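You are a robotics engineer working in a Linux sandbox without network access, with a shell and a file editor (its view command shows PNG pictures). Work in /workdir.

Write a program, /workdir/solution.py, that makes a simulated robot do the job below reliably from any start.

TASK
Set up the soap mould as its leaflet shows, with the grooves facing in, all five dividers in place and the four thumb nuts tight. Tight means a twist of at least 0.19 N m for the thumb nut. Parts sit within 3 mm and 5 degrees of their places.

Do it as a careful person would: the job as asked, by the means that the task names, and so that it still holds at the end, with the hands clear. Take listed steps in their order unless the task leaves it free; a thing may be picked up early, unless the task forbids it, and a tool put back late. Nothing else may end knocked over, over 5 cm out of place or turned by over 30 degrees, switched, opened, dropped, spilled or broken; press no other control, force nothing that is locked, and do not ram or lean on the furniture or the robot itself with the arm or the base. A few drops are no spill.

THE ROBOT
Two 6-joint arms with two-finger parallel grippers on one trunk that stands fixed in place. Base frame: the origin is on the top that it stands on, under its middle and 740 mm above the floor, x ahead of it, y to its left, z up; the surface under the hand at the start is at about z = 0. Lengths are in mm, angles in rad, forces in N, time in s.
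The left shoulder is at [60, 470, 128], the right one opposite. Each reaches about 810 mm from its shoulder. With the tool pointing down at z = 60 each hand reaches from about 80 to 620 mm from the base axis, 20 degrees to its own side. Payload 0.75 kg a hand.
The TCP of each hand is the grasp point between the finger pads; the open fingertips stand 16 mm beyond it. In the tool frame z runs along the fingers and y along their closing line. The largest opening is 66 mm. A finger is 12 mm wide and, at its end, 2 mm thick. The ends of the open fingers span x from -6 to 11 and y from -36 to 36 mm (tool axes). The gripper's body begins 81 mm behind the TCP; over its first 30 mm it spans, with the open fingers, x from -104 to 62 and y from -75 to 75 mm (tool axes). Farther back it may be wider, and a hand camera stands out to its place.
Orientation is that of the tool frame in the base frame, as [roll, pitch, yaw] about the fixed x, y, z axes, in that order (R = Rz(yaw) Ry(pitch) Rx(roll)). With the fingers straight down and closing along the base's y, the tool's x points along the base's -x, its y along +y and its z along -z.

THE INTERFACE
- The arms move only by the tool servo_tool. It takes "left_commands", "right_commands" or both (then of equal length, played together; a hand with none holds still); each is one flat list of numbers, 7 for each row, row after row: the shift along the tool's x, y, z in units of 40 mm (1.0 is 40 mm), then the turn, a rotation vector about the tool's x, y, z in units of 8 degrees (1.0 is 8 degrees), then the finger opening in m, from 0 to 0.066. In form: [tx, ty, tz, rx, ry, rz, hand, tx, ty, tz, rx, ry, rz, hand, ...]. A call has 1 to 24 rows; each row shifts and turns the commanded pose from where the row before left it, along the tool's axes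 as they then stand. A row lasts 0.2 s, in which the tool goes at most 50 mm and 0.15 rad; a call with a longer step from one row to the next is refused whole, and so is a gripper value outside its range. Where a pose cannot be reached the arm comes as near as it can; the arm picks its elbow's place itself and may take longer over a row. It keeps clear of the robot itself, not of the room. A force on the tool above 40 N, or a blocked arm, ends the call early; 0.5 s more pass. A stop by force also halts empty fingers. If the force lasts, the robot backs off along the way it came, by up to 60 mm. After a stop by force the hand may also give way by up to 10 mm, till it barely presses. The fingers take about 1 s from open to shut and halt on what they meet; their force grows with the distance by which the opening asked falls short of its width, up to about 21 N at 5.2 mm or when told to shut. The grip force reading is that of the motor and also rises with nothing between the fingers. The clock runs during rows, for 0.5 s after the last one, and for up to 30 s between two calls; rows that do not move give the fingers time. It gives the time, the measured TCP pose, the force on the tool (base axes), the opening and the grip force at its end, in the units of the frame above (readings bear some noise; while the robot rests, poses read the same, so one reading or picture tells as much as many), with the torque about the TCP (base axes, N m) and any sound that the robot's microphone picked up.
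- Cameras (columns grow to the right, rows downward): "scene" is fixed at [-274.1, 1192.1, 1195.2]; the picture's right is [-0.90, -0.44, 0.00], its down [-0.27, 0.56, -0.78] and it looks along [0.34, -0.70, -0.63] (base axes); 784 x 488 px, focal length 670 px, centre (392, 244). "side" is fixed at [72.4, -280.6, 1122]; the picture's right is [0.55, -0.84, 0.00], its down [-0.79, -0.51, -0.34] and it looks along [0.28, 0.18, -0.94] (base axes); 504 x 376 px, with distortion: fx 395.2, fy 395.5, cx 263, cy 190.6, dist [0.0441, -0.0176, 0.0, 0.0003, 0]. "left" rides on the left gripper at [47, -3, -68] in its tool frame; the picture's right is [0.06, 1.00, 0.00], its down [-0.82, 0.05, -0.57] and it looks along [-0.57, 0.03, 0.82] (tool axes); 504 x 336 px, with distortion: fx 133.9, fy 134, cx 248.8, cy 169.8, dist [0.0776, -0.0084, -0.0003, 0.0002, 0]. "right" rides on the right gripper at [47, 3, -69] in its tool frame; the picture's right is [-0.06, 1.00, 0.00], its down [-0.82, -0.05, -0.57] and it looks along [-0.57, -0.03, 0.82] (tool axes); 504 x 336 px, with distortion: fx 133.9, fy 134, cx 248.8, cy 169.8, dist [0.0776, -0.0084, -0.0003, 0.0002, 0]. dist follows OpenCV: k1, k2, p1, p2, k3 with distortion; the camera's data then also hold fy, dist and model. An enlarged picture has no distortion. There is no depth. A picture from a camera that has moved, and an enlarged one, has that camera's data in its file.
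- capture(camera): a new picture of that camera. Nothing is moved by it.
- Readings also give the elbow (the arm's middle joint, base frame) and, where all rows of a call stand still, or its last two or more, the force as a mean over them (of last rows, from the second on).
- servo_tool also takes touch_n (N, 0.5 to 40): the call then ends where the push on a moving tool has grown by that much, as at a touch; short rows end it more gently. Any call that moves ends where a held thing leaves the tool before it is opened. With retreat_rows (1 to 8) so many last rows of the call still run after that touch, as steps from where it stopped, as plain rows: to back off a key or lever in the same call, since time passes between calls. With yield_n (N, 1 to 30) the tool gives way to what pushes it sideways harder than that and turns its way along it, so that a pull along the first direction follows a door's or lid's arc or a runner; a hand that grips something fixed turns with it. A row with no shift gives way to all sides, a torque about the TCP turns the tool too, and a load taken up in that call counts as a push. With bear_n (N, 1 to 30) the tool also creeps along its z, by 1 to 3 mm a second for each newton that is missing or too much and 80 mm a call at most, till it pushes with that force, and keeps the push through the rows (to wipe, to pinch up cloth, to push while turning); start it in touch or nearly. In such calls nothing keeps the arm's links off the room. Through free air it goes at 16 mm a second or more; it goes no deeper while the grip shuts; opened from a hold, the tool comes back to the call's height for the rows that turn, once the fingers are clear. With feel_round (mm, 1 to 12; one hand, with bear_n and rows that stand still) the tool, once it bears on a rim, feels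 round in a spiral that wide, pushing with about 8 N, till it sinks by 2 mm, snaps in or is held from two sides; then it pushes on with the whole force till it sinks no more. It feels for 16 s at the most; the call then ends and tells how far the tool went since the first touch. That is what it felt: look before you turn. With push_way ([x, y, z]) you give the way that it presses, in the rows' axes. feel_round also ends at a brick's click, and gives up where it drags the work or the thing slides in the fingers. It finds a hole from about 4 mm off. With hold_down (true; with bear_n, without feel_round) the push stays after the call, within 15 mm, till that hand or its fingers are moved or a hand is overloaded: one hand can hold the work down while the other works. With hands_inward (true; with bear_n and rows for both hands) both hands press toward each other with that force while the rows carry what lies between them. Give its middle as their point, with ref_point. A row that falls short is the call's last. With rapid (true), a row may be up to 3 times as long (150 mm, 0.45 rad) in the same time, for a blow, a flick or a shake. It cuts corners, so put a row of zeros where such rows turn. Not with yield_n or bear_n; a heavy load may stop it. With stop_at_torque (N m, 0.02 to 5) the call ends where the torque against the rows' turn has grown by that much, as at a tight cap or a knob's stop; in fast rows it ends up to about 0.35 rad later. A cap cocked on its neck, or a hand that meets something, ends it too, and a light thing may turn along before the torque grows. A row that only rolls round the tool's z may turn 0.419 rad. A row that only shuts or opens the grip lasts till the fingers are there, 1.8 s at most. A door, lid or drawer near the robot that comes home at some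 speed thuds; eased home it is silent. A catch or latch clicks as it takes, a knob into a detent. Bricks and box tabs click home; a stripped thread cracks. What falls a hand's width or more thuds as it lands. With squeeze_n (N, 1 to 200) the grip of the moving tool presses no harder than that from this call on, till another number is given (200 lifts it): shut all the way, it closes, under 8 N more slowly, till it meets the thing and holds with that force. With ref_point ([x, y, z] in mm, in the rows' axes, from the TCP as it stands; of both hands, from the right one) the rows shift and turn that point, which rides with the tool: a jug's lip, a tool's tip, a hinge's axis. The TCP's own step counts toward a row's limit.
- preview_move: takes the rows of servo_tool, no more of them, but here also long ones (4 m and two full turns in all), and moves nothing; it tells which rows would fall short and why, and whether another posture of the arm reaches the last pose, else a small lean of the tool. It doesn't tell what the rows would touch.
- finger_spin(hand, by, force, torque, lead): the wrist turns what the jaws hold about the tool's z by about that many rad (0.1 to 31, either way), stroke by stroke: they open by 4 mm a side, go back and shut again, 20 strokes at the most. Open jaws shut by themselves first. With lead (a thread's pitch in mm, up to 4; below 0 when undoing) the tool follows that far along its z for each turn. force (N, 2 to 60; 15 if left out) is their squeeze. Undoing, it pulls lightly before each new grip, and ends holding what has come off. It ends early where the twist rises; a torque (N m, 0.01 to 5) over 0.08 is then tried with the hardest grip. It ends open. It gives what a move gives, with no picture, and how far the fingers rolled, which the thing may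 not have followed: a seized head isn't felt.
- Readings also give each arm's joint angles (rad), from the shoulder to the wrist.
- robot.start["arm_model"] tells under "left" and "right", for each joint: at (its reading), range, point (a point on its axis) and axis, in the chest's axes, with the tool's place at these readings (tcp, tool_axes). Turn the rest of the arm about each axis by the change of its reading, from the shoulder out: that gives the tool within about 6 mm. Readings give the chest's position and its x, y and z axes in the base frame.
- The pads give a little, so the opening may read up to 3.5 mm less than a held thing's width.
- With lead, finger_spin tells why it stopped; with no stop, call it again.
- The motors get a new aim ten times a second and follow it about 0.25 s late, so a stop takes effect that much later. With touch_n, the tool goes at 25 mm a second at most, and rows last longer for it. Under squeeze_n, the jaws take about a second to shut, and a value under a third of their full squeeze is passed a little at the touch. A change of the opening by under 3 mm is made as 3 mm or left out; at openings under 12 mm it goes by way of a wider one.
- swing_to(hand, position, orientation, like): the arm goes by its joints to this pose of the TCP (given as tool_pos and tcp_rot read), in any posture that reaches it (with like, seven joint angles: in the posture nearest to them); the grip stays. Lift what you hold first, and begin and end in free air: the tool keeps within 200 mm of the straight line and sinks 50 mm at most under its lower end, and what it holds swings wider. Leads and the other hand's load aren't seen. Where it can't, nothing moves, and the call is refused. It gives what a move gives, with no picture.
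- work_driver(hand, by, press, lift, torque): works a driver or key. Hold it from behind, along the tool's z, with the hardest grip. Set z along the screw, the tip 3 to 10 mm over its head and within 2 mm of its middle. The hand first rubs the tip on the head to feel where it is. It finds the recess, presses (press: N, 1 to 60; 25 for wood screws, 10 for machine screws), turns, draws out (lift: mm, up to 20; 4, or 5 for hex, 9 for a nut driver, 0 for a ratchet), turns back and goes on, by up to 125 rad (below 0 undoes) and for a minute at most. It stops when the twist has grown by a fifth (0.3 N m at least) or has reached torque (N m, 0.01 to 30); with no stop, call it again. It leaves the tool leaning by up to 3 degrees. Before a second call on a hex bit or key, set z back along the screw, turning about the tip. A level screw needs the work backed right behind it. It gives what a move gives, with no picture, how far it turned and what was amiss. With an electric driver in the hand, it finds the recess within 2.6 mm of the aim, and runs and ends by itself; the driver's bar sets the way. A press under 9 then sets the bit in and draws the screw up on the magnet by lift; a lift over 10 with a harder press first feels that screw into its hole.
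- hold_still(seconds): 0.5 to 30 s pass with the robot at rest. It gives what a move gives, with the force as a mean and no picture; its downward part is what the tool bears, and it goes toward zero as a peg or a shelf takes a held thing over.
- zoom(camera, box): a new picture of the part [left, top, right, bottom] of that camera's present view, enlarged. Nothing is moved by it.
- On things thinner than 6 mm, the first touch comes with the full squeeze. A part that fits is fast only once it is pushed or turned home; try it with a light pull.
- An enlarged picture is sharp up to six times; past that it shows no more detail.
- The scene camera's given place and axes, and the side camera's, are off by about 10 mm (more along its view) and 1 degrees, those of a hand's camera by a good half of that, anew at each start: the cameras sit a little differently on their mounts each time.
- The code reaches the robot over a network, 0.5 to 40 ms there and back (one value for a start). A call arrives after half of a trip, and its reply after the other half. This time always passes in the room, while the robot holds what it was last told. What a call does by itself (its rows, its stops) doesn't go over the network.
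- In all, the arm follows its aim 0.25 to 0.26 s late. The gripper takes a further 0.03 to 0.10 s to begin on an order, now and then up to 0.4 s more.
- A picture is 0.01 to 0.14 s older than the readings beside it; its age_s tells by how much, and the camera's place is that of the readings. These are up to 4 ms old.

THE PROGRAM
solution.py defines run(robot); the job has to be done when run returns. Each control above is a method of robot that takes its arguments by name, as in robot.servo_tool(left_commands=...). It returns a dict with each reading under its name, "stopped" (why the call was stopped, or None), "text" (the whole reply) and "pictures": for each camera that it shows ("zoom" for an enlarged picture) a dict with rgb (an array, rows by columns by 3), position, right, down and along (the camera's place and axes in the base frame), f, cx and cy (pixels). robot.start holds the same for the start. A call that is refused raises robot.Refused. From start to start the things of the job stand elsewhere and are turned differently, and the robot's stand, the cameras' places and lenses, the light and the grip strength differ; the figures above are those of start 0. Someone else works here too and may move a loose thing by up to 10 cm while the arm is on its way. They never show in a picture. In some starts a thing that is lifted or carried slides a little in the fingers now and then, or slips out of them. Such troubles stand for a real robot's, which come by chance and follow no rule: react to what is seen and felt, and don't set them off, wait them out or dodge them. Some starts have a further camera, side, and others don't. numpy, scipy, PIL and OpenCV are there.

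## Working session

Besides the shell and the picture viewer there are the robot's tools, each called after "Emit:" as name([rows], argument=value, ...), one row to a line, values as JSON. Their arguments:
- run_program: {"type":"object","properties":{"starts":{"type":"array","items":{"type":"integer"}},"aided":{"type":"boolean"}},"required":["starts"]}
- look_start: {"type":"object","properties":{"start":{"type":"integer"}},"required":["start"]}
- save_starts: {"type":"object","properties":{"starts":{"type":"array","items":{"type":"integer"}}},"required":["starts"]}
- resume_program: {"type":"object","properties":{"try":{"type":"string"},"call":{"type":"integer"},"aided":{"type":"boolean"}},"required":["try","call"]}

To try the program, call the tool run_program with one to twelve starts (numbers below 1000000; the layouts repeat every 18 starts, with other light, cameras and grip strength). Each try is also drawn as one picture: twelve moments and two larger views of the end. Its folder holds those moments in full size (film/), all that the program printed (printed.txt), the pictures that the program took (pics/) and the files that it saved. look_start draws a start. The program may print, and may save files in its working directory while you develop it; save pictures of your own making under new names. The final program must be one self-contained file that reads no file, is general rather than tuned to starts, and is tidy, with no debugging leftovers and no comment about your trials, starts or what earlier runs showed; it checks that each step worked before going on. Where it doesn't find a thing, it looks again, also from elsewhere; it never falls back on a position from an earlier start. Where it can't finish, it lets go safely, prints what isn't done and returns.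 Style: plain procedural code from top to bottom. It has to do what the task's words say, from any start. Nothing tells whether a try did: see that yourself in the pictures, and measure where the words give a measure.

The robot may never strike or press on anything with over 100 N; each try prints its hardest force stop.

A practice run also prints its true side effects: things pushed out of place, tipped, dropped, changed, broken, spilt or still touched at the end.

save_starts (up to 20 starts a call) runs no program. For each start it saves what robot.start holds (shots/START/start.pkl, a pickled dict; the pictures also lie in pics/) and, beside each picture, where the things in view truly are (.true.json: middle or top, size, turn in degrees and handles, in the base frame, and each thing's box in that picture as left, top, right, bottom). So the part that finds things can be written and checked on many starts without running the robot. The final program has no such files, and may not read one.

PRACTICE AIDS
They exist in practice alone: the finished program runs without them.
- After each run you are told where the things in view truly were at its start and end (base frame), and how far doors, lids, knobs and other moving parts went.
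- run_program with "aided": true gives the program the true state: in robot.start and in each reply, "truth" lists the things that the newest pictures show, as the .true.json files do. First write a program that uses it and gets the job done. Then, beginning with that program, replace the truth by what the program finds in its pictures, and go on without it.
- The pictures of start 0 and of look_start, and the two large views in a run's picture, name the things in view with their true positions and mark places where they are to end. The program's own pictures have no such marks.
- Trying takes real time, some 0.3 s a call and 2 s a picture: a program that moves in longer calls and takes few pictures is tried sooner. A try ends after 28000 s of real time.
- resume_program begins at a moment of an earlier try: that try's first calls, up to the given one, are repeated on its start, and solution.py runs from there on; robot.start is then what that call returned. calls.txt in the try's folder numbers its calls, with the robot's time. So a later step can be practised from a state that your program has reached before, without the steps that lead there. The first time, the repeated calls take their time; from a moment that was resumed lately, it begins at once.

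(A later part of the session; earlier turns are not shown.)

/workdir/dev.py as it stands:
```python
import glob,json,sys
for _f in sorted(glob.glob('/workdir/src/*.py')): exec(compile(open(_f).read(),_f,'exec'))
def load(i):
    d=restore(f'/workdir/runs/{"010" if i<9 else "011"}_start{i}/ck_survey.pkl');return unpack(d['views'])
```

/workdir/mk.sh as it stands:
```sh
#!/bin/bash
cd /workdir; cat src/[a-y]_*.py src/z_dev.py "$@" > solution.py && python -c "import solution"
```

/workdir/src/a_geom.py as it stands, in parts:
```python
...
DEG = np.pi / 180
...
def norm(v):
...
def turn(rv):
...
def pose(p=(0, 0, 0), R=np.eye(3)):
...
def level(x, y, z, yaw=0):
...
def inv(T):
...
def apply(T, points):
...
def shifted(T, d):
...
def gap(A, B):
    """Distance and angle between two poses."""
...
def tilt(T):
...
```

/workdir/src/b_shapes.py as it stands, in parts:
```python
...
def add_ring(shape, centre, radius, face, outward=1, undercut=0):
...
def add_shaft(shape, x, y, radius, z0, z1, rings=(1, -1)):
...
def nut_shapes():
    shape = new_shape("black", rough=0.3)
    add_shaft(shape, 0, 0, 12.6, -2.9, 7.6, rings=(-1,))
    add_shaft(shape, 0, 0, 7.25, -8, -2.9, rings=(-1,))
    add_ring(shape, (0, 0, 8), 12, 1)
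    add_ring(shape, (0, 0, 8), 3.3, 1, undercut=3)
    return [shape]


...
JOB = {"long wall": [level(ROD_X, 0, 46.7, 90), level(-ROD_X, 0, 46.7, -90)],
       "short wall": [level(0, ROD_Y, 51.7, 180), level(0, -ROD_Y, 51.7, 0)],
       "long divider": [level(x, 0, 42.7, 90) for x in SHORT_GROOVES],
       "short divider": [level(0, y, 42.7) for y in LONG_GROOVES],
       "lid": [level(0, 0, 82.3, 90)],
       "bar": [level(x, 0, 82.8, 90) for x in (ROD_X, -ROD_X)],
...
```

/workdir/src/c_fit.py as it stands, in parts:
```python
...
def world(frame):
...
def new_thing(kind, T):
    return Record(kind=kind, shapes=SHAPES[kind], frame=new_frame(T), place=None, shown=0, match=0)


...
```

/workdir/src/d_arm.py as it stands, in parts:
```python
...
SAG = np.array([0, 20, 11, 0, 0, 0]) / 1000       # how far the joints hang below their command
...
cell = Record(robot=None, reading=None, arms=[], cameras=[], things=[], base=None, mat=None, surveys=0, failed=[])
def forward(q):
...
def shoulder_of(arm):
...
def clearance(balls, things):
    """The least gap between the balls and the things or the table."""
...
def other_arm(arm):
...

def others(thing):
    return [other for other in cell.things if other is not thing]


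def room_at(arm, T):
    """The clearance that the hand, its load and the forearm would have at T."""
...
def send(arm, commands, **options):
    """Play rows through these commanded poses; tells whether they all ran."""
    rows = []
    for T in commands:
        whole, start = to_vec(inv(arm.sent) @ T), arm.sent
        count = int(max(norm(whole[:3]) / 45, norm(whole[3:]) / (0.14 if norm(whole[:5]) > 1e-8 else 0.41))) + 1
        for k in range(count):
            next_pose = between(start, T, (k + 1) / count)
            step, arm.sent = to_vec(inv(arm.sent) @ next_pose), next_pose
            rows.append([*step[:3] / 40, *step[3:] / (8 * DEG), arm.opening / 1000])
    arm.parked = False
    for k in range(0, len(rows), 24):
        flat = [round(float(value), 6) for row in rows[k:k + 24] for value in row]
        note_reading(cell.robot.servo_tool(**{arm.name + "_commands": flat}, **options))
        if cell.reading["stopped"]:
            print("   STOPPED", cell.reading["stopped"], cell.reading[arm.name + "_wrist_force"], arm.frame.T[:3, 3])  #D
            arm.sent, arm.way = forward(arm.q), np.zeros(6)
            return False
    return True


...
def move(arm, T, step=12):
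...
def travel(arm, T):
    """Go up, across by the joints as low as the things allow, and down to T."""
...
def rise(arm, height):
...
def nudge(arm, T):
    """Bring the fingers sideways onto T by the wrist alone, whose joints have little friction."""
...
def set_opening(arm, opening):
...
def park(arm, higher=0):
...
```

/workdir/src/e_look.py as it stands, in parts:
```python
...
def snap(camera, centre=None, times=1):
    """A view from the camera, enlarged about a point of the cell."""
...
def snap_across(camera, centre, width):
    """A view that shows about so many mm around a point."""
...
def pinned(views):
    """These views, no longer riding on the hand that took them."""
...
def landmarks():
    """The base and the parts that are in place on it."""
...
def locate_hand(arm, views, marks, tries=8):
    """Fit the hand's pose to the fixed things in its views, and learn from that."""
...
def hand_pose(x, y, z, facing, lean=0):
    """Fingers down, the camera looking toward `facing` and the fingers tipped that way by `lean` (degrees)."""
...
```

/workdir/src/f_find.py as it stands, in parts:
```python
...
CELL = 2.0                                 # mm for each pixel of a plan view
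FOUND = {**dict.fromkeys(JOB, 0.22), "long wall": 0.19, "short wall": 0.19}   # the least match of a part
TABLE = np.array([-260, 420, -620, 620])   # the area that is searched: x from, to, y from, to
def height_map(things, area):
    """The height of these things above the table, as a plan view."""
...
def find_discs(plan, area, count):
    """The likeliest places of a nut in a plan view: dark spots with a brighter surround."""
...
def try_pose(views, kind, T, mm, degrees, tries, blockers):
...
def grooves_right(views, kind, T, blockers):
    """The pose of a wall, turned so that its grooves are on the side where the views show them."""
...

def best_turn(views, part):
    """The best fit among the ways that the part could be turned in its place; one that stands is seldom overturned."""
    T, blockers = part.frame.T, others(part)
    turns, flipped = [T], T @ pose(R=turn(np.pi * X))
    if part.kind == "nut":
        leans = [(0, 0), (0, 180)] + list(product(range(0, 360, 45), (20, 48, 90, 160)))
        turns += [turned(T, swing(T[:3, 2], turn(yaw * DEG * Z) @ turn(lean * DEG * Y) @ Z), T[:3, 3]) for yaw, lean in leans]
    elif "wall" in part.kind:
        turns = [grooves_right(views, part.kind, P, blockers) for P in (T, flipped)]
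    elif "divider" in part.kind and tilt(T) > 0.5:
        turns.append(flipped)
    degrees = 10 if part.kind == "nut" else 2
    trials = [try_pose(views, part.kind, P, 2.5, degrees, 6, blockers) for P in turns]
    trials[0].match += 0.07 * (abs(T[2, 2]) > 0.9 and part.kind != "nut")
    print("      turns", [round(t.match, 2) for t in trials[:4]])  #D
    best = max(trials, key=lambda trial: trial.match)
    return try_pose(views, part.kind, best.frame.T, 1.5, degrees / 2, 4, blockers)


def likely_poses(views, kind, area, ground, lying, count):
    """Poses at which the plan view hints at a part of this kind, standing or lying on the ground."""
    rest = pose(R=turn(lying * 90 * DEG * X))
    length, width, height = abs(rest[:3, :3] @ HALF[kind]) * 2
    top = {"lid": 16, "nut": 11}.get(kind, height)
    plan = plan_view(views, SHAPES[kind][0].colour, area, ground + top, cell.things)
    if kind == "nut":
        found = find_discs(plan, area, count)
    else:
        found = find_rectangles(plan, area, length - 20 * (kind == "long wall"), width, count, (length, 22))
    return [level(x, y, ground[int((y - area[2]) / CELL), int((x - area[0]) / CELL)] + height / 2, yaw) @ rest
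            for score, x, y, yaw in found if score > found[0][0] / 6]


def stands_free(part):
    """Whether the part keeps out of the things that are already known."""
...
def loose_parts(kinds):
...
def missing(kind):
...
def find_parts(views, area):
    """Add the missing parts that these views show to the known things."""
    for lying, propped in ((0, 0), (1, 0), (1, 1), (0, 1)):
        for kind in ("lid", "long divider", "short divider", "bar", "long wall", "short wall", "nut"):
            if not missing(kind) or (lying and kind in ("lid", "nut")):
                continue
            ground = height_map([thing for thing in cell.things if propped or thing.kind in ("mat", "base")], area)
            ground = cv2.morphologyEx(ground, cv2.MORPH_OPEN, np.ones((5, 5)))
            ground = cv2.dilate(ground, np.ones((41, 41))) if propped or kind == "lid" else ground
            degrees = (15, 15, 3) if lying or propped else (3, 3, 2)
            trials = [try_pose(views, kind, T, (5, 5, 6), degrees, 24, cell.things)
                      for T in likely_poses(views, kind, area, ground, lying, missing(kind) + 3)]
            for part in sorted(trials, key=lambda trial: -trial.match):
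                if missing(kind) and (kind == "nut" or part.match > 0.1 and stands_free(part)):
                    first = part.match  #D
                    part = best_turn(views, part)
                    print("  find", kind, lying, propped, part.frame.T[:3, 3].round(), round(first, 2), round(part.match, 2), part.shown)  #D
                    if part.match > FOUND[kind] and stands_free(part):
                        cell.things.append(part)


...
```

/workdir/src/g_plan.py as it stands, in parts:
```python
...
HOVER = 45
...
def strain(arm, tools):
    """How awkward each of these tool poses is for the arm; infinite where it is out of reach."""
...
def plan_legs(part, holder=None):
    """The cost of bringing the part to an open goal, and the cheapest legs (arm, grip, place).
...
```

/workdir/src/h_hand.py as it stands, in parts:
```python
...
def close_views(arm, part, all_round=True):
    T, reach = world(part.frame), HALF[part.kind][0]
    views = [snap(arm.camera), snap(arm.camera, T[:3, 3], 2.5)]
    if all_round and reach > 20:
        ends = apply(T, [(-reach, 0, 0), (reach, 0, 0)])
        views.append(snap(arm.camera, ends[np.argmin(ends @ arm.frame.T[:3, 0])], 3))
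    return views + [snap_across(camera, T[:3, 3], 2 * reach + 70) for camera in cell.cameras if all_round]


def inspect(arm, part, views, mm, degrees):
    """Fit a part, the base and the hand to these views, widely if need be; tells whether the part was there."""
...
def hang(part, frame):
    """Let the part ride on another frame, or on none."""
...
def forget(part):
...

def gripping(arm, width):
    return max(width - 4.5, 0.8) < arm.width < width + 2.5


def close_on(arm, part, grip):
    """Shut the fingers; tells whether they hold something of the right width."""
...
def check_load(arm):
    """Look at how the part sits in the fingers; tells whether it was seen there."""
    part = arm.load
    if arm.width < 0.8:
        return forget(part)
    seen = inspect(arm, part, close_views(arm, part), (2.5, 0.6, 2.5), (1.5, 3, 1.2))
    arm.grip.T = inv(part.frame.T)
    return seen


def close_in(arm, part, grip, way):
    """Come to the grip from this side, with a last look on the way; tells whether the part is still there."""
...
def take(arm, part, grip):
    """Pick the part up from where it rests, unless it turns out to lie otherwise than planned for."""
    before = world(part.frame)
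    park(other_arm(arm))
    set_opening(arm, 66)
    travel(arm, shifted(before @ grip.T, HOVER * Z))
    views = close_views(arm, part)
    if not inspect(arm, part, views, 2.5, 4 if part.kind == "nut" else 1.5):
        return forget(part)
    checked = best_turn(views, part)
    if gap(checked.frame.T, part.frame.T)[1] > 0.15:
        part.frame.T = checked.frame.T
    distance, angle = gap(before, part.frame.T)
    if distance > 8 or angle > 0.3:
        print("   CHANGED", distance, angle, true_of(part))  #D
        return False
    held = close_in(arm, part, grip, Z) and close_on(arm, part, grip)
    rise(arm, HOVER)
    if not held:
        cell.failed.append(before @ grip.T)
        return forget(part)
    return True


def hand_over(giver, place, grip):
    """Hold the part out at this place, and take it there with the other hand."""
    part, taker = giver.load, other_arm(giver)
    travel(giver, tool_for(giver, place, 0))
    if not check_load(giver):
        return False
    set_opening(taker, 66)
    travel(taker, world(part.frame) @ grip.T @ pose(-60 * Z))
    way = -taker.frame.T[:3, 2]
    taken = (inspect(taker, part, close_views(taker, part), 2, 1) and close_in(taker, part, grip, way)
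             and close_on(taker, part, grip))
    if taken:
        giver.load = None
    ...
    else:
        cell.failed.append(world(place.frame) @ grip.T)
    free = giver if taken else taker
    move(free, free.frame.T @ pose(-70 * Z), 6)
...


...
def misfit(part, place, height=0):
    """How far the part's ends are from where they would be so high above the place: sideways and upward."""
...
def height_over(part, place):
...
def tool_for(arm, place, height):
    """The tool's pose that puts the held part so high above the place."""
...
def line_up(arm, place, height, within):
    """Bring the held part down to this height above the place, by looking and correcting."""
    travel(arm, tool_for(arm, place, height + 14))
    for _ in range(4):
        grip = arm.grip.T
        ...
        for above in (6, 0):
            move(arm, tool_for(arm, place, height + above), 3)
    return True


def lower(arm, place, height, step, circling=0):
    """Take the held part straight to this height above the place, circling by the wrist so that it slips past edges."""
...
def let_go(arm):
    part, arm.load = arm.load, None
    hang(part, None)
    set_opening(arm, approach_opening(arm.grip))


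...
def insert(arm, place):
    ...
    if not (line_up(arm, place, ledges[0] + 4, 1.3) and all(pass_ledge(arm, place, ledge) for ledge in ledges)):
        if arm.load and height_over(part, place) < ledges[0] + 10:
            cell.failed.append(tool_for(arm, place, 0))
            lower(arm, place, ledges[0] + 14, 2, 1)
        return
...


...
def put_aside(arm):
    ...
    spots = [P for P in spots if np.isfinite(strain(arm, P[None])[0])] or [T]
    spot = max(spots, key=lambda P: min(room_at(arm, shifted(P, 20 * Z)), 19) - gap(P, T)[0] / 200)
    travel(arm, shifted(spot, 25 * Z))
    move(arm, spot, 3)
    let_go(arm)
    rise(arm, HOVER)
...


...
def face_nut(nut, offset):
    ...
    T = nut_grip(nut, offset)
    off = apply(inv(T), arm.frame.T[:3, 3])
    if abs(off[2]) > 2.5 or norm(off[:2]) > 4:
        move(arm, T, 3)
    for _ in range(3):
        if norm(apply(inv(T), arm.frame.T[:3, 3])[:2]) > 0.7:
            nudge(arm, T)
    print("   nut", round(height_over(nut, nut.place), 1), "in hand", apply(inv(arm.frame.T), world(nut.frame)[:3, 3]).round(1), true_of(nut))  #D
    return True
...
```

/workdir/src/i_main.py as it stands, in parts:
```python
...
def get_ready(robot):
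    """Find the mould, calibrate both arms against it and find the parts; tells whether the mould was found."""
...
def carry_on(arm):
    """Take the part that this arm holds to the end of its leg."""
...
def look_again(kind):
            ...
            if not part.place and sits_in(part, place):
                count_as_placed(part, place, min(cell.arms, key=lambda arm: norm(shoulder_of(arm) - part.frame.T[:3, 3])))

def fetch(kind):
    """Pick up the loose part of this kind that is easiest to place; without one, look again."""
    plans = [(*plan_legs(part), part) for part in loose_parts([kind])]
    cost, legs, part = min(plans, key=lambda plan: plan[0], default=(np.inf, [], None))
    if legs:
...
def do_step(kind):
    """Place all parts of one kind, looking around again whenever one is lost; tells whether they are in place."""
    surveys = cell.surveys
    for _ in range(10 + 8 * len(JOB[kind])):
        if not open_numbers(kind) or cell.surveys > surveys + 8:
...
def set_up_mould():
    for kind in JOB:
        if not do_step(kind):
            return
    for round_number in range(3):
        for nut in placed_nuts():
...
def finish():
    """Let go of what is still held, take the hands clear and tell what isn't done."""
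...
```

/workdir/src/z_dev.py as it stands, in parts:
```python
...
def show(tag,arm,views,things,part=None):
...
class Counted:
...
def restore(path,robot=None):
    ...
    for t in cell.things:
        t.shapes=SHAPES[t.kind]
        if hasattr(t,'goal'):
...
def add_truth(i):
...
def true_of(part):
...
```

```bash
cd /workdir && cp -r src old/src_024 && python - <<'E'
def rep(f,a,b,n=1):
    s=open(f).read();assert s.count(a)>=1,(f,a);assert n!=1 or s.count(a)==1,(f,a,s.count(a));open(f,'w').write(s.replace(a,b))
rep('src/b_shapes.py','''    add_shaft(shape, 0, 0, 12.6, -2.9, 7.6, rings=(-1,))
    add_shaft(shape, 0, 0, 7.25, -8, -2.9, rings=(-1,))
    add_ring(shape, (0, 0, 8), 12, 1)
    add_ring(shape, (0, 0, 8), 3.3, 1, undercut=3)
''','''    add_shaft(shape, 0, 0, 12.7, -2.9, 7.8, rings=(-1,))
    add_shaft(shape, 0, 0, 7.35, -8, -3.8, rings=(-1,))
    add_ring(shape, (0, 0, 8.2), 12, 1)
    for z, radius in ((8.2, 3.25), (-8, 4.25), (-3.8, 7.55)):
        add_ring(shape, (0, 0, z), radius, np.sign(z), undercut=3)
''')
rep('src/c_fit.py','place=None, shown=0, match=0)','place=None, examined=False, shown=0, match=0)')
# arm
rep('src/d_arm.py','''            arm.sent, arm.way = forward(arm.q), np.zeros(6)
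            return False''','''            arm.sent, arm.way = forward(arm.q - SAG), np.zeros(6)
            return False''')
rep('src/d_arm.py','''        arm.sent, arm.way = forward(arm.q), np.zeros(6)
''','''        arm.sent, arm.way = forward(arm.q - SAG), np.zeros(6)
''')
rep('src/d_arm.py','''def others(thing):''','''def nearest_arm(point):
    return min(cell.arms, key=lambda arm: norm(shoulder_of(arm) - point))


def others(thing):''')
# finder
s=open('src/f_find.py').read()
a=s.index('def best_turn(');b=s.index('def likely_poses')
s=s[:a]+'''def best_nut_turn(views, nut):
    """The fit, from among all ways that a nut can lie, that explains the most edges."""
    leans = [(0, 0), (0, 180), *product(range(0, 360, 45), (45, 90, 135))]
    poses = [nut.frame.T] + [level(*nut.frame.T[:3, 3], yaw) @ pose(R=turn(lean * DEG * Y)) for yaw, lean in leans]
    for mm, degrees in ((3.5, 14), (1.5, 6)):
        trials = [try_pose(views, "nut", T, mm, degrees, 8, others(nut)) for T in poses]
        trials.sort(key=lambda trial: (0.12 - trial.match) * trial.shown)
        poses = [trial.frame.T for trial in trials[:10]]
    rival = [t for t in trials if t.frame.T[:3, 2] @ poses[0][:3, 2] < 0.9][:1]  #D
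    print("      nut turns", [(round(tilt(t.frame.T) / DEG), round(t.match, 2), round((t.match - 0.12) * t.shown)) for t in trials[:1] + rival])  #D
    return trials[0]


def best_turn(views, part):
    """The best fit among the ways that the part could be turned in its place; one that stands is seldom overturned."""
    if part.kind == "nut":
        return best_nut_turn(views, part)
    T, blockers = part.frame.T, others(part)
    turns, flipped = [T], T @ pose(R=turn(np.pi * X))
    if "wall" in part.kind:
        turns = [grooves_right(views, part.kind, P, blockers) for P in (T, flipped)]
    elif "divider" in part.kind and tilt(T) > 0.5:
        turns.append(flipped)
    trials = [try_pose(views, part.kind, P, 2.5, 2, 6, blockers) for P in turns]
    trials[0].match += 0.07 * (abs(T[2, 2]) > 0.9)
    print("      turns", [round(float(t.match), 2) for t in trials])  #D
    best = max(trials, key=lambda trial: trial.match)
    return try_pose(views, part.kind, best.frame.T, 1.5, 1, 4, blockers)


'''+s[b:]
open('src/f_find.py','w').write(s)
rep('src/f_find.py','''        found = find_discs(plan, area, count)''','''        found = find_discs(plan * (ground < 95)[..., None], area, count)''')
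rep('src/f_find.py','''            ground = cv2.dilate(ground, np.ones((41, 41))) if propped or kind == "lid" else ground
''','''            if kind == "lid" or (propped and kind != "nut"):
                ground = cv2.dilate(ground, np.ones((41, 41)))
''')
# hand
rep('src/h_hand.py','''    if all_round and reach > 20:
        ends''','''    if all_round and part.kind == "nut":
        views.append(snap_across(arm.camera, T[:3, 3], 50))
    elif all_round:
        ends''')
rep('src/h_hand.py','''def gripping(arm, width):''','''def examine(nut):
    """Look at a nut from two sides and from above, to tell which way up it lies."""
    middle, views, sides = nut.frame.T[:3, 3], [], []
    arm = nearest_arm(middle)
    park(other_arm(arm))
    set_opening(arm, 66)
    for back, height in ((120, 45), (120, 45), (0, 58)):
        tools = np.array([level(*middle, facing) @ hand_pose(-back, 0, height, 0, lean)
                          for facing in range(0, 360, 15) for lean in (0, 15, 30)])
        cost = strain(arm, tools) + sum((tools[:, :3, 1] @ side) ** 2 * back / 40 for side in sides)
        for T in tools[np.argsort(cost)[:np.isfinite(cost).sum()]]:
            sight = np.linspace(middle, apply(T, arm.camera.frame.T[:3, 3]), 30)
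            if room_at(arm, T) > 10 and clearance(np.c_[sight, np.zeros(30)], others(nut)) > 3:
                travel(arm, T)
                locate_hand(arm, [snap(arm.camera)], landmarks() + [cell.mat])
                views += pinned([snap_across(arm.camera, middle, 70)])
                sides.append(T[:3, 1])
                break
    found = best_nut_turn(views, nut)
    nut.frame.T, nut.examined = found.frame.T, True
    show("examine", None, views, [found])  #D
    print("   EXAMINED", len(views), true_of(nut))  #D
    if found.match < FOUND["nut"] - 0.04:
        forget(nut)


def gripping(arm, width):''')
rep('src/h_hand.py','''    travel(arm, shifted(before @ grip.T, HOVER * Z))
    views = close_views(arm, part)
    if not inspect(arm, part, views, 2.5, 4 if part.kind == "nut" else 1.5):
        return forget(part)
    checked = best_turn(views, part)
    if gap(checked.frame.T, part.frame.T)[1] > 0.15:
        part.frame.T = checked.frame.T
''','''    if not travel(arm, shifted(before @ grip.T, HOVER * Z)):
        return avoid(before @ grip.T)
    views = close_views(arm, part)
    if not inspect(arm, part, views, 2.5, 1.5):
        return forget(part)
    checked = part if part.examined else best_turn(views, part)
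    if gap(checked.frame.T, part.frame.T)[1] > 0.15:
        part.frame.T = checked.frame.T
''')
rep('src/h_hand.py','''        print("   CHANGED", distance, angle, true_of(part))  #D
''','''        print("   CHANGED", distance, angle, true_of(part))  #D
        part.examined = False
''')
rep('src/h_hand.py','''        cell.failed.append(before @ grip.T)
        return forget(part)''','''        avoid(before @ grip.T)
        return forget(part)''')
rep('src/h_hand.py','''def examine(nut):''','''def avoid(T):
    """Have later plans shun a tool pose at which something failed."""
    cell.failed.append(T)
    return False


def examine(nut):''')
rep('src/h_hand.py','''    travel(giver, tool_for(giver, place, 0))
    if not check_load(giver):
        return False
    set_opening(taker, 66)
    travel(taker, world(part.frame) @ grip.T @ pose(-60 * Z))
    way = -taker.frame.T[:3, 2]
    taken = (inspect(taker, part, close_views(taker, part), 2, 1) and close_in(taker, part, grip, way)
             and close_on(taker, part, grip))
''','''    park(taker)
    if not travel(giver, tool_for(giver, place, 0)):
        return avoid(tool_for(giver, place, 0))
    if not check_load(giver):
        return False
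    set_opening(taker, 66)
    target = world(part.frame) @ grip.T
    taken = (travel(taker, target @ pose(-60 * Z)) and inspect(taker, part, close_views(taker, part), 2, 1)
             and close_in(taker, part, grip, -target[:3, 2]) and close_on(taker, part, grip))
''')
rep('src/h_hand.py','''        cell.failed.append(world(place.frame) @ grip.T)''','''        avoid(world(place.frame) @ grip.T)''')
rep('src/h_hand.py','''    """Bring the held part down to this height above the place, by looking and correcting."""
    travel(arm, tool_for(arm, place, height + 14))
''','''    """Bring the held part down to this height above the place by looking and correcting; tells whether it got there."""
    if not travel(arm, tool_for(arm, place, height + 14)):
        return arm.width > 0.8 and avoid(tool_for(arm, place, 0))
''')
rep('src/h_hand.py','''            move(arm, tool_for(arm, place, height + above), 3)
    return True
''','''            move(arm, tool_for(arm, place, height + above), 3)
    return misfit(arm.load, place)[0] < within + 4 or avoid(tool_for(arm, place, 0))
''')
rep('src/h_hand.py','''    part, arm.load = arm.load, None
    hang(part, None)''','''    part, arm.load = arm.load, None
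    part.examined = False
    hang(part, None)''')
rep('src/h_hand.py','''        if arm.load and height_over(part, place) < ledges[0] + 10:
            cell.failed.append(tool_for(arm, place, 0))
''','''        if arm.load and height_over(part, place) < ledges[0] + 10 and misfit(part, place)[0] < 20:
            avoid(tool_for(arm, place, 0))
''')
rep('src/h_hand.py','''    part = arm.load
    park(other_arm(arm))
    if not line_up(arm, place, 8, 4):
        return False
    lower(arm, place, -1.5, 2)
    let_go(arm)
    rise(arm, HOVER)
    return inspect(arm, part, close_views(arm, part), 2, 1.5) or forget(part)
''','''    park(other_arm(arm))
    if line_up(arm, place, 8, 4):
        lower(arm, place, -1.5, 2)
        let_go(arm)
        rise(arm, HOVER)
''')
rep('src/h_hand.py','''    spot = max(spots, key=lambda P: min(room_at(arm, shifted(P, 20 * Z)), 19) - gap(P, T)[0] / 200)
    travel(arm, shifted(spot, 25 * Z))
    move(arm, spot, 3)
''','''    for spot in sorted(spots, key=lambda P: gap(P, T)[0] / 200 - min(room_at(arm, shifted(P, 20 * Z)), 19))[:3]:
        if travel(arm, shifted(spot, 25 * Z)):
            break
    move(arm, spot, 3)
''')
rep('src/h_hand.py','''    off = apply(inv(T), arm.frame.T[:3, 3])
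    if abs(off[2]) > 2.5 or norm(off[:2]) > 4:
        move(arm, T, 3)
    for _ in range(3):
        if norm(apply(inv(T), arm.frame.T[:3, 3])[:2]) > 0.7:
            nudge(arm, T)
''','''    for k in range(5):
        off = apply(inv(T), arm.frame.T[:3, 3])
        if k < 3 and (abs(off[2]) > 2.5 or norm(off[:2]) > 4):
            move(arm, T, 3)
        elif norm(off[:2]) > 0.7:
            nudge(arm, T)
''')
# main
rep('src/i_main.py','''min(cell.arms, key=lambda arm: norm(shoulder_of(arm) - part.frame.T[:3, 3])))''','''nearest_arm(part.frame.T[:3, 3]))''')
rep('src/i_main.py','''    plans = [(*plan_legs(part), part) for part in loose_parts([kind])]
''','''    for nut in loose_parts([kind]) if kind == "nut" else ():
        if not nut.examined:
            return examine(nut)
    plans = [(*plan_legs(part), part) for part in loose_parts([kind])]
''')
rep('src/i_main.py','range(10 + 8 * len(JOB[kind]))','range(14 + 12 * len(JOB[kind]))')
rep('src/i_main.py','''        if not do_step(kind):
            return
''','''        if not do_step(kind) and kind != "nut":
            return
''')
E
./mk.sh main.py; sed -i 's/t.shapes=SHAPES\[t.kind\]/t.shapes=SHAPES[t.kind];t.examined=getattr(t,"examined",False)/' src/z_dev.py; export OMP_NUM_THREADS=1 OPENBLAS_NUM_THREADS=1; (python v/f1.py 0 1 2 3 4 5 6 7 8 > v/a.txt & python v/f1.py n 9 10 11 12 13 14 15 16 17 > v/b.txt; wait); cat v/a.txt v/b.txt
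```

```text
== 0 27s lw:0.42 sw:0.25 ld:0.37 sd:0.44 ll:0.39 bb:0.45 nn:0.40
== 1 23s lw:0.48 sw:0.45 ld:0.39 sd:0.46 ll:0.50 bb:0.56 nn:0.23 BAD nut [262. 373.  11.] t46: d2.4 yaw0 tilt-18 m0.23
== 2 22s lw:0.44 sw:0.41 ld:0.37 sd:0.45 ll:0.52 bb:0.54 nn:0.32 BAD nut [263. 395.  10.] t18: d4.5 yaw0 tilt146 m0.32 BAD nut [265. 267.  13.] t90: d5.7 yaw0 tilt-7 m0.33
== 3 23s lw:0.48 sw:0.37 ld:0.35 sd:0.52 ll:0.38 bb:0.50 nn:0.39
== 4 22s lw:0.45 sw:0.41 ld:0.34 sd:0.47 ll:0.52 bb:0.53 nn:0.39
== 5 23s lw:0.43 sw:0.46 ld:0.32 sd:0.51 ll:0.40 bb:0.58 nn:0.28
== 6 22s lw:0.49 sw:0.49 ld:0.32 sd:0.51 ll:0.59 bb:0.54 nn:0.32
== 7 22s lw:0.42 sw:0.45 ld:0.30 sd:0.49 ll:0.42 bb:0.55 nn:0.35
== 8 21s lw:0.49 sw:0.48 ld:0.41 sd:0.38 ll:0.55 bb:0.54 nn:0.40
== 9 23s lw:0.46 sw:0.43 ld:0.35 sd:0.49 ll:0.51 bb:0.54 nn:0.39
== 10 22s lw:0.46 sw:0.47 ld:0.32 sd:0.42 ll:0.58 bb:0.44 nn:0.35 BAD nut [146. 457.  13.] t90: d4.5 yaw0 tilt-8 m0.35
== 11 23s lw:0.46 sw:0.47 ld:0.34 sd:0.39 ll:0.49 bb:0.52 nn:0.37
== 12 21s lw:0.47 sw:0.44 ld:0.36 sd:0.44 ll:0.44 bb:0.52 nn:0.31
== 13 23s lw:0.49 sw:0.46 ld:0.35 sd:0.38 ll:0.40 bb:0.50 nn:0.32 BAD bar [112. 295.  16.] t0: d0.3 yaw0 tilt5 m0.50
== 14 20s lw:0.47 sw:0.49 ld:0.32 sd:0.44 ll:0.47 bb:0.49 nn:0.31 BAD nut [268. 404.  13.] t90: d5.9 yaw0 tilt-5 m0.31
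== 15 21s lw:0.51 sw:0.34 ld:0.39 sd:0.46 ll:0.50 bb:0.39 nn:0.39
== 16 21s lw:0.47 sw:0.44 ld:0.39 sd:0.51 ll:0.46 bb:0.47 nn:0.38
== 17 22s lw:0.47 sw:0.36 ld:0.35 sd:0.49 ll:0.49 bb:0.53 nn:0.35
```

```bash
cd /workdir && cat > v/f3.py <<'E'
exec(open('/workdir/dev.py').read())
cv2.setNumThreads(1);_print=print;noside='n' in sys.argv
for i in [int(a) for a in sys.argv[1:] if a.isdigit()]:
    V=load(i)
    if noside: V=V[:3]+V[6:]
    add_truth(i);nuts=[t for t in cell.things if t.kind=='nut'];cell.things=[t for t in cell.things if t.kind!='nut'];out=[]
    print=lambda *a:None
    for propped in (0,1):
        ground = height_map([thing for thing in cell.things if propped or thing.kind in ("mat", "base")], TABLE)
        ground = cv2.morphologyEx(ground, cv2.MORPH_OPEN, np.ones((5, 5)))
        for T in likely_poses(V,'nut',TABLE,ground,0,7):
            a=try_pose(V,'nut',T,(5,5,6),(3,3,2),24,cell.things);b=best_turn(V,a)
            real=min(norm(n.frame.T[:3,3]-b.frame.T[:3,3]) for n in nuts)<10
            if not(real and propped): out.append(f"{'R' if real else 'F'+'p'*propped}{a.match:.2f}/{b.match:.2f}"+('' if real else f"{'' if stands_free(b) else 'x'}@{b.frame.T[:3,3].round().astype(int)}"))
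    print=_print;print(i,*out,flush=True)
E
export OMP_NUM_THREADS=1 OPENBLAS_NUM_THREADS=1; (python v/f3.py 1 2 5 6 10 > v/a.txt & python v/f3.py n 1 5 12 13 14 > v/b.txt; wait); cat v/a.txt v/b.txt
```

```text
1 R0.44/0.45 R0.44/0.44 R0.19/0.23 R0.39/0.41 F0.05/0.06@[ 158 -402   16] F0.04/0.11@[ 213 -400   25] F0.05/0.14x@[ 212 -205   15] Fp0.02/0.10x@[  1 309  20] Fp0.05/0.06@[ 158 -402   16] Fp0.06/0.11x@[ 156 -111   18]
2 R0.22/0.33 R0.33/0.32 R0.42/0.43 R0.38/0.39 F0.00/0.00x@[392 616   8] F0.05/0.10@[-129  105   13] F0.03/0.09x@[-241  268    6] Fp0.00/0.00x@[392 616   8] Fp0.05/0.10@[-129  105   13] Fp0.03/0.09x@[-241  268    6]
5 R0.40/0.40 R0.35/0.35 R0.35/0.35 R0.21/0.28 F0.06/0.09x@[ -51 -339   15] R0.41/0.41 F0.06/0.06@[  56 -338   16] Fp0.06/0.09x@[ -51 -339   15] Fp0.06/0.06@[  56 -338   16]
6 R0.38/0.38 R0.40/0.41 R0.35/0.36 R0.20/0.32 F0.02/0.14@[-261  237    8] F0.05/0.09@[ -58 -336   22] F0.06/0.09x@[  57 -339   18] Fp0.02/0.14@[-261  237    8] Fp0.05/0.09@[ -58 -336   22] Fp0.06/0.09x@[  57 -339   18]
10 R0.19/0.34 R0.40/0.41 R0.39/0.40 R0.37/0.38 F0.04/0.20@[ 220 -402   24] F0.04/0.14@[ 162 -402   17] F0.04/0.05@[  65 -233   23] Fp0.06/0.10@[ 161 -111   17] Fp0.04/0.20@[ 220 -402   24]
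1 R0.47/0.47 R0.47/0.47 R0.22/0.25 R0.40/0.41 F0.07/0.11@[ -56 -336   22] F0.04/0.08@[ 160 -403   16] F0.06/0.11x@[  62 -233   13] Fp0.07/0.11@[ -56 -336   22] Fp0.04/0.08@[ 160 -403   16] Fp0.02/0.04x@[226  99  16]
5 R0.40/0.42 R0.35/0.35 R0.35/0.35 R0.21/0.30 F0.06/0.08@[ -58 -342   22] R0.40/0.42 F0.06/0.06@[  56 -338   16] Fp0.06/0.08@[ -58 -342   22] Fp0.06/0.06@[  56 -338   16]
12 R0.43/0.45 R0.37/0.39 R0.34/0.35 R0.30/0.31 F0.01/0.05@[-258 -401    8] F0.07/0.27@[-177  157   11] F0.00/0.00x@[399 615   8] Fp0.01/0.05@[-258 -401    8] Fp0.07/0.27@[-177  157   11] Fp0.00/0.00x@[399 615   8]
13 R0.42/0.42 R0.37/0.40 R0.19/0.32 R0.17/0.33 R0.38/0.39 R0.42/0.42 F0.06/0.08@[ -55 -336   20] Fp0.06/0.08@[ -55 -336   20]
14 R0.17/0.31 R0.39/0.38 R0.38/0.38 R0.37/0.37 F0.00/0.00@[354 621   8] F0.03/0.08@[ 214 -198   22] F0.04/0.12x@[  59 -183   11] Fp0.00/0.00@[354 621   8] Fp0.03/0.08@[ 214 -198   22] Fp0.02/0.05x@[ -5 330  14]
```

```bash
cd /workdir && python - <<'E'
def rep(f,a,b,n=1):
    s=open(f).read();assert s.count(a)==1,(f,a,s.count(a));open(f,'w').write(s.replace(a,b))
rep('src/f_find.py','''if missing(kind) and (kind == "nut" or part.match > 0.1 and stands_free(part)):''','''if missing(kind) and part.match > 0.1 and (kind == "nut" or stands_free(part)):''')
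rep('src/f_find.py','''FOUND = {**dict.fromkeys(JOB, 0.22), "long wall": 0.19, "short wall": 0.19}   # the least match of a part''','''FOUND = {kind: 0.19 if "wall" in kind or kind == "nut" else 0.22 for kind in JOB}   # the least match of a part''')
rep('src/h_hand.py','FOUND["nut"] - 0.04','FOUND["nut"] - 0.02')
E
cat > x8.py <<'E'
def run(robot):
    robot=Counted(robot);get_ready(robot)
    for nut in loose_parts(['nut']): examine(nut)
    nut=max(loose_parts(['nut']),key=lambda n:tilt(n.frame.T))
    cost,legs=plan_legs(nut);print('PLAN',cost,*map(desc,legs))
    if take(legs[0][0],nut,legs[0][1]):
        for _ in range(4):
            if legs[0][0].load: carry_on(legs[0][0])
    examine(nut);finish()
E
./mk.sh x8.py
```

```text
(no output)
```

Emit:
run_program(starts=[32,28], aided=true)

```text
start 32: the program ran to its end; ended at 254 s after 165 calls; force stops 0; side effects: none; picture: runs/025_start32/film.png
truly, at the start (base frame, mm): long mould wall middle [460.0, -5.0, 30.0], turned -90.0 degrees; short mould wall middle [303.0, -183.0, 35.0], turned -180.0 degrees; long divider middle [460.0, -305.0, 26.0], turned -90.0 degrees; clamp bar middle [382.0, 288.0, 16.0], turned -100.0 degrees; long mould wall middle [518.0, -5.0, 30.0], turned 90.0 degrees; short mould wall middle [303.0, -233.0, 35.0], turned 0.0 degrees; long divider middle [518.0, -305.0, 26.0], turned -90.0 degrees; clamp bar middle [475.0, 290.0, 16.0], turned -90.0 degrees; short divider middle [310.0, -295.0, 26.0], turned 0.0 degrees; short divider middle [310.0, -347.0, 26.0], turned 0.0 degrees; short divider middle [310.0, -399.0, 26.0], turned 0.0 degrees; mould lid middle [207.0, 300.0, 32.0], turned -159.0 degrees; thumb nut middle [581.0, 399.0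, 13.0], turned -86.0 degrees; thumb nut middle [519.0, 379.0, 18.0], turned -117.0 degrees; thumb nut middle [530.0, 260.0, 18.0], turned -90.0 degrees; thumb nut middle [519.0, 173.0, 18.0], turned -144.0 degrees
truly, at the end (base frame, mm): long mould wall middle [460.0, -5.0, 30.0], turned -90.0 degrees; short mould wall middle [303.0, -183.0, 35.0], turned -180.0 degrees; long divider middle [460.0, -305.0, 26.0], turned -90.0 degrees; clamp bar middle [382.0, 288.0, 16.0], turned -100.0 degrees; long mould wall middle [518.0, -5.0, 30.0], turned 90.0 degrees; short mould wall middle [303.0, -233.0, 35.0], turned 0.0 degrees; long divider middle [518.0, -305.0, 26.0], turned -90.0 degrees; clamp bar middle [475.0, 290.0, 16.0], turned -90.0 degrees; short divider middle [310.0, -295.0, 26.0], turned 0.0 degrees; short divider middle [310.0, -347.0, 26.0], turned 0.0 degrees; short divider middle [310.0, -399.0, 26.0], turned 0.0 degrees; mould lid middle [207.0, 300.0, 32.0], turned -159.0 degrees; thumb nut middle [315.0, -4.0, 40.0], turned 90.0 degrees; thumb nut middle [519.0, 379.0, 18.0], turned -117.0 degrees; thumb nut middle [530.0, 260.0, 18.0], turned -90.0 degrees; thumb nut middle [519.0, 173.0, 18.0], turned -144.0 degrees

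start 28: the program ran to its end; ended at 273 s after 168 calls; force stops 0; side effects: none; picture: runs/025_start28/film.png
truly, at the start (base frame, mm): long mould wall middle [460.0, -5.0, 30.0], turned -90.0 degrees; short mould wall middle [303.0, -183.0, 35.0], turned -180.0 degrees; long divider middle [460.0, -305.0, 26.0], turned -90.0 degrees; clamp bar middle [425.0, 290.0, 16.0], turned -90.0 degrees; long mould wall middle [518.0, -5.0, 30.0], turned 90.0 degrees; short mould wall middle [303.0, -233.0, 35.0], turned 0.0 degrees; long divider middle [518.0, -305.0, 26.0], turned -90.0 degrees; clamp bar middle [475.0, 290.0, 16.0], turned -90.0 degrees; short divider middle [310.0, -295.0, 26.0], turned 0.0 degrees; short divider middle [310.0, -347.0, 26.0], turned 0.0 degrees; short divider middle [310.0, -399.0, 26.0], turned 0.0 degrees; mould lid middle [254.0, 266.0, 32.0], turned 28.0 degrees; thumb nut middle [459.0, 452.0, 13.0], turned 2.0 degrees; thumb nut middle [545.0, 379.0, 18.0], turned -141.0 degrees; thumb nut middle [564.0, 258.0, 18.0], turned 78.0 degrees; thumb nut middle [543.0, 189.0, 18.0], turned 116.0 degrees
truly, at the end (base frame, mm): long mould wall middle [460.0, -5.0, 30.0], turned -90.0 degrees; short mould wall middle [303.0, -183.0, 35.0], turned -180.0 degrees; long divider middle [460.0, -305.0, 26.0], turned -90.0 degrees; clamp bar middle [425.0, 290.0, 16.0], turned -90.0 degrees; long mould wall middle [518.0, -5.0, 30.0], turned 90.0 degrees; short mould wall middle [303.0, -233.0, 35.0], turned 0.0 degrees; long divider middle [518.0, -305.0, 26.0], turned -90.0 degrees; clamp bar middle [475.0, 290.0, 16.0], turned -90.0 degrees; short divider middle [310.0, -295.0, 26.0], turned 0.0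 degrees; short divider middle [310.0, -347.0, 26.0], turned 0.0 degrees; short divider middle [310.0, -399.0, 26.0], turned 0.0 degrees; mould lid middle [254.0, 266.0, 32.0], turned 28.0 degrees; thumb nut middle [314.0, -8.0, 35.0], turned -13.0 degrees; thumb nut middle [545.0, 379.0, 18.0], turned -141.0 degrees; thumb nut middle [564.0, 258.0, 18.0], turned 78.0 degrees; thumb nut middle [543.0, 189.0, 18.0], turned 116.0 degrees
```

```bash
cd /workdir && for s in 32 28; do sed -n '/missing/,$p' runs/025_start$s/log.txt | grep -vE "^      (move|lower)|\] hand" | cut -c1-190; done
```

```text
  missing []
      travel [-0.6 -0.7 -7.8] 1.39 
      travel [ 2.3 -0.7 -0.2] 0.36 
      nut turns [(1, np.float64(0.37), 92), (179, np.float64(0.21), 47)]
[23 c90] examine nut:0.37/374
   EXAMINED 3 truth [206. 178.  18.] y-144 t0 est-truth [ 0.8 -0.2  0. ] y-0.0 t0.5
      travel [-0.8  1.6 -3.3] 0.59 
      travel [2.1 0.4 1.7] 0.4 
      nut turns [(0, np.float64(0.31), 72), (177, np.float64(0.17), 25)]
[27 c99] examine nut:0.31/370
   EXAMINED 3 truth [206. 384.  18.] y-117 t0 est-truth [ 1.4 -0.2 -0.5] y-0.0 t0.2
      travel [-1.4  1.1 -2.5] 0.57 
      travel [-1.3 -0.9 -1. ] 0.26 
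      nut turns [(0, np.float64(0.31), 71), (178, np.float64(0.18), 35)]
[31 c108] examine nut:0.31/369
   EXAMINED 3 truth [217. 265.  18.] y-90 t0 est-truth [ 0.9 -0.6  0.1] y46.2 t0.3
      travel [-1.4 -0.5 -4.2] 0.67 
      travel [ 2.1 -0.5 -0.5] 0.45 
      nut turns [(91, np.float64(0.2), 37), (81, np.float64(0.2), 28)]
[35 c117] examine nut:0.20/445
   EXAMINED 3 truth [268. 404.  13.] y-86 t90 est-truth [ 1.2 -0.5 -0.5] y-177.6 t90.8
PLAN 9.017978137614381 l[x0 l84]>rest(0,0,38 y180 t90) l[x0 l36]>rest(0,0,34 y0 t0) l[x-1 l0]>goal(75,114,97 y0 t0)
[36 c123] inspect nut:0.26/491 mat:0.50/544 left d[ 0.6 -0.2 -0.1  0.   0.  -0.1] part d[-1.1 -0.5 -0.4  0.8 -1.   0. ]
[37 c123] inspectP nut:0.26/492 mat:0.50/544 left d[ 0.6 -0.2 -0.1  0.   0.  -0.1] part d[-1.1 -0.5 -0.4  1.  -1.2 -0. ]
[38 c126] inspect nut:0.26/120 mat:0.53/179 left d[ 0.2 -0.1 -0.2  0.   0.  -0. ] part d[ 0.6 -0.1  0.4  0.1 -0.   0. ]
[39 c126] inspectP nut:0.28/120 mat:0.54/179 left d[ 0.1 -0.1  0.   0.   0.   0. ] part d[2.3 0.  0.8 0.4 0.3 0. ]
   at grip [-0.2  0.6  1.2 -0.2 -0.2  0.1] truth [268. 404.  13.] y-86 t90 est-truth [ 1.3 -1.1  0. ] y11.7 t89.8
   closed 24.5 26.6
[40 c135] inspect nut:0.32/534 mat:0.47/387 left d[ 0.  -0.2  0.1 -0.  -0.1 -0. ] part d[-0.1  0.  -0.   0.   0.3  0. ]
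CARRY nut 8.9 l[x2 l84]>rest(0,0,38 y180 t90) l[x0 l36]>rest(0,0,34 y0 t0) l[x-1 l0]>goal(75,114,97 y0 t0)
      travel [ 0.2 -0.8  3.4] 0.5 
[41 c142] inspect nut:0.41/385 mat:0.40/95 base:0.49/456 left d[ 0.  -0.5  0.2  0.1 -0.1 -0.1] part d[ 0.2  0.1  0.1 -0.   0.3  0. ]
[42 c149] inspect nut:0.39/386 mat:0.43/112 base:0.49/502 left d[ 0.2 -0.1  0.1  0.1  0.  -0. ] part d[ 0.  -0.   0.   0.1  0.   0. ]
   line up 0.62 -0.53 truth [ 0.  0. 46.] y87 t89 est-truth [-0.6  0.2 -0.8] y178.8 t89.7
      travel [-0.  -0.7  2.1] 0.13 
      travel [ 0.4 -0.4  2.4] 0.72 
      travel [ 1.6  2.2 -4.4] 0.54 
      nut turns [(90, np.float64(0.49), 127), (89, np.float64(0.2), 35)]
[46 c163] examine nut:0.49/344
   EXAMINED 3 truth [ 2.  1. 40.] y90 t90 est-truth [ 0.  -0.4 -0.6] y0.2 t90.1
      travel [-1.4 -0.7  6.4] 1.39 
Not done: 2 x long wall not in place; 2 x short wall not in place; 2 x long divider not in place; 3 x short divider not in place; 1 x lid not in place; 2 x bar not in place; 4 x nut not in p
Twists of the nuts, N m:
  missing []
      travel [-3.6 -1.4 -8.1] 1.17 
      travel [-1.3  3.2 -4.8] 0.7 
      travel [-1.3 -0.9 -2.5] 0.54 
      nut turns [(0, np.float64(0.32), 82), (176, np.float64(0.17), 26)]
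[23 c91] examine nut:0.32/400
   EXAMINED 3 truth [251. 263.  18.] y78 t0 est-truth [ 0.8 -0.  -0.1] y-0.0 t0.3
      travel [3.6 1.4 4.1] 1.0 
      travel [-4.8 -1.2 -5.8] 1.19 
      travel [3.4 1.5 3.8] 0.78 
      nut turns [(0, np.float64(0.33), 84), (179, np.float64(0.19), 38)]
[27 c100] examine nut:0.33/394
   EXAMINED 3 truth [232. 384.  18.] y-141 t0 est-truth [ 1.1 -0.1 -0. ] y0.6 t0.1
      travel [-0.8  2.2 -3.9] 0.57 
      travel [ 1.3 -1.6  0.2] 0.27 
      nut turns [(1, np.float64(0.34), 86), (178, np.float64(0.19), 38)]
[31 c109] examine nut:0.34/395
   EXAMINED 3 truth [230. 194.  18.] y116 t0 est-truth [ 0.8 -0.2  0. ] y0.0 t0.5
      travel [0.3 1.5 3.3] 0.6 
      travel [-3.  -0.2 -3.7] 0.48 
      travel [ 3.8 -1.1  2.7] 0.33 
      nut turns [(90, np.float64(0.28), 76), (84, np.float64(0.28), 55)]
[35 c118] examine nut:0.28/464
   EXAMINED 3 truth [146. 457.  13.] y2 t90 est-truth [ 0.6 -0.4  0.1] y91.1 t89.7
PLAN 3.7191072636657974 l[x0 l36]>rest(0,0,34 y0 t0) r[x-1 l0]>goal(75,-114,97 y0 t0)
      travel [-1.6  2.4 -1.8] 0.59 
[36 c125] inspect nut:0.24/440 mat:0.33/581 base:0.38/149 left d[-0.2  0.2  0.7  0.3  0.2 -0.3] part d[-0.2 -0.4  0.1  0.3  0.1  0. ]
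[37 c125] inspectP nut:0.24/440 mat:0.34/581 base:0.38/149 left d[-0.2  0.2  0.8  0.3  0.2 -0.3] part d[-0.2 -0.4  0.1  0.4  0.1  0. ]
[38 c128] inspect nut:0.19/150 mat:0.29/294 base:0.26/114 left d[-0.1 -0.1  0.1  0.  -0.  -0. ] part d[-0.   0.1  0.4 -0.1 -0.2 -0. ]
[39 c128] inspectP nut:0.20/147 mat:0.29/293 base:0.26/114 left d[-0.1 -0.1 -0.   0.  -0.   0. ] part d[-0.4  0.2  1.4  0.2 -2.7  0. ]
   at grip [-0.5  0.9 -1.3 -0.2  0.2  0.1] truth [146. 457.  13.] y2 t90 est-truth [0.8 0.2 0.3] y91.3 t89.6
   closed 24.5 23.5
[40 c137] inspect nut:0.30/322 mat:0.38/505 base:0.35/199 left d[-0.4  0.4  1.   0.1 -0.  -0. ] part d[ 0.4 -0.1  1.4 -0.1 -1.8  0. ]
CARRY nut 3.2 l[x-1 l34]>rest(0,0,34 y0 t0) r[x-1 l0]>goal(76,-114,97 y-0 t0)
      travel [-2.1 -3.1  7. ] 0.86 
[41 c144] inspect nut:0.39/277 mat:0.28/17 base:0.65/425 left d[-0.1 -0.4  0.1  0.1  0.2  0.2] part d[-0.2  0.1  1.4  0.   0.1 -0. ]
[42 c151] inspect nut:0.36/272 mat:0.00/3 base:0.65/423 left d[-0.1 -0.1  0.1  0.1  0.   0.1] part d[ 0.   0.   0.   0.1 -0.2  0. ]
   line up 1.17 -1.88 truth [ 1.  1. 37.] y-13 t2 est-truth [-0.3 -0.2  3.1] y0.2 t0.5
      travel [ 1.8 -0.4  6. ] 1.85 
      travel [ 0.2 -0.6 -1. ] 1.05 
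      travel [ 0.6  0.3 -0.8] 0.5 
      travel [ 2.7  0.6 -4.3] 0.54 
      nut turns [(2, np.float64(0.38), 97), (179, np.float64(0.23), 63)]
[46 c166] examine nut:0.38/369
   EXAMINED 3 truth [ 1. -3. 35.] y-13 t0 est-truth [ 0.6 -0.5 -1.4] y0.0 t2.2
      travel [-4.1 -3.8  6.4] 1.42 
Not done: 2 x long wall not in place; 2 x short wall not in place; 2 x long divider not in place; 3 x short divider not in place; 1 x lid not in place; 2 x bar not in place; 4 x nut not in p
Twists of the nuts, N m:
```

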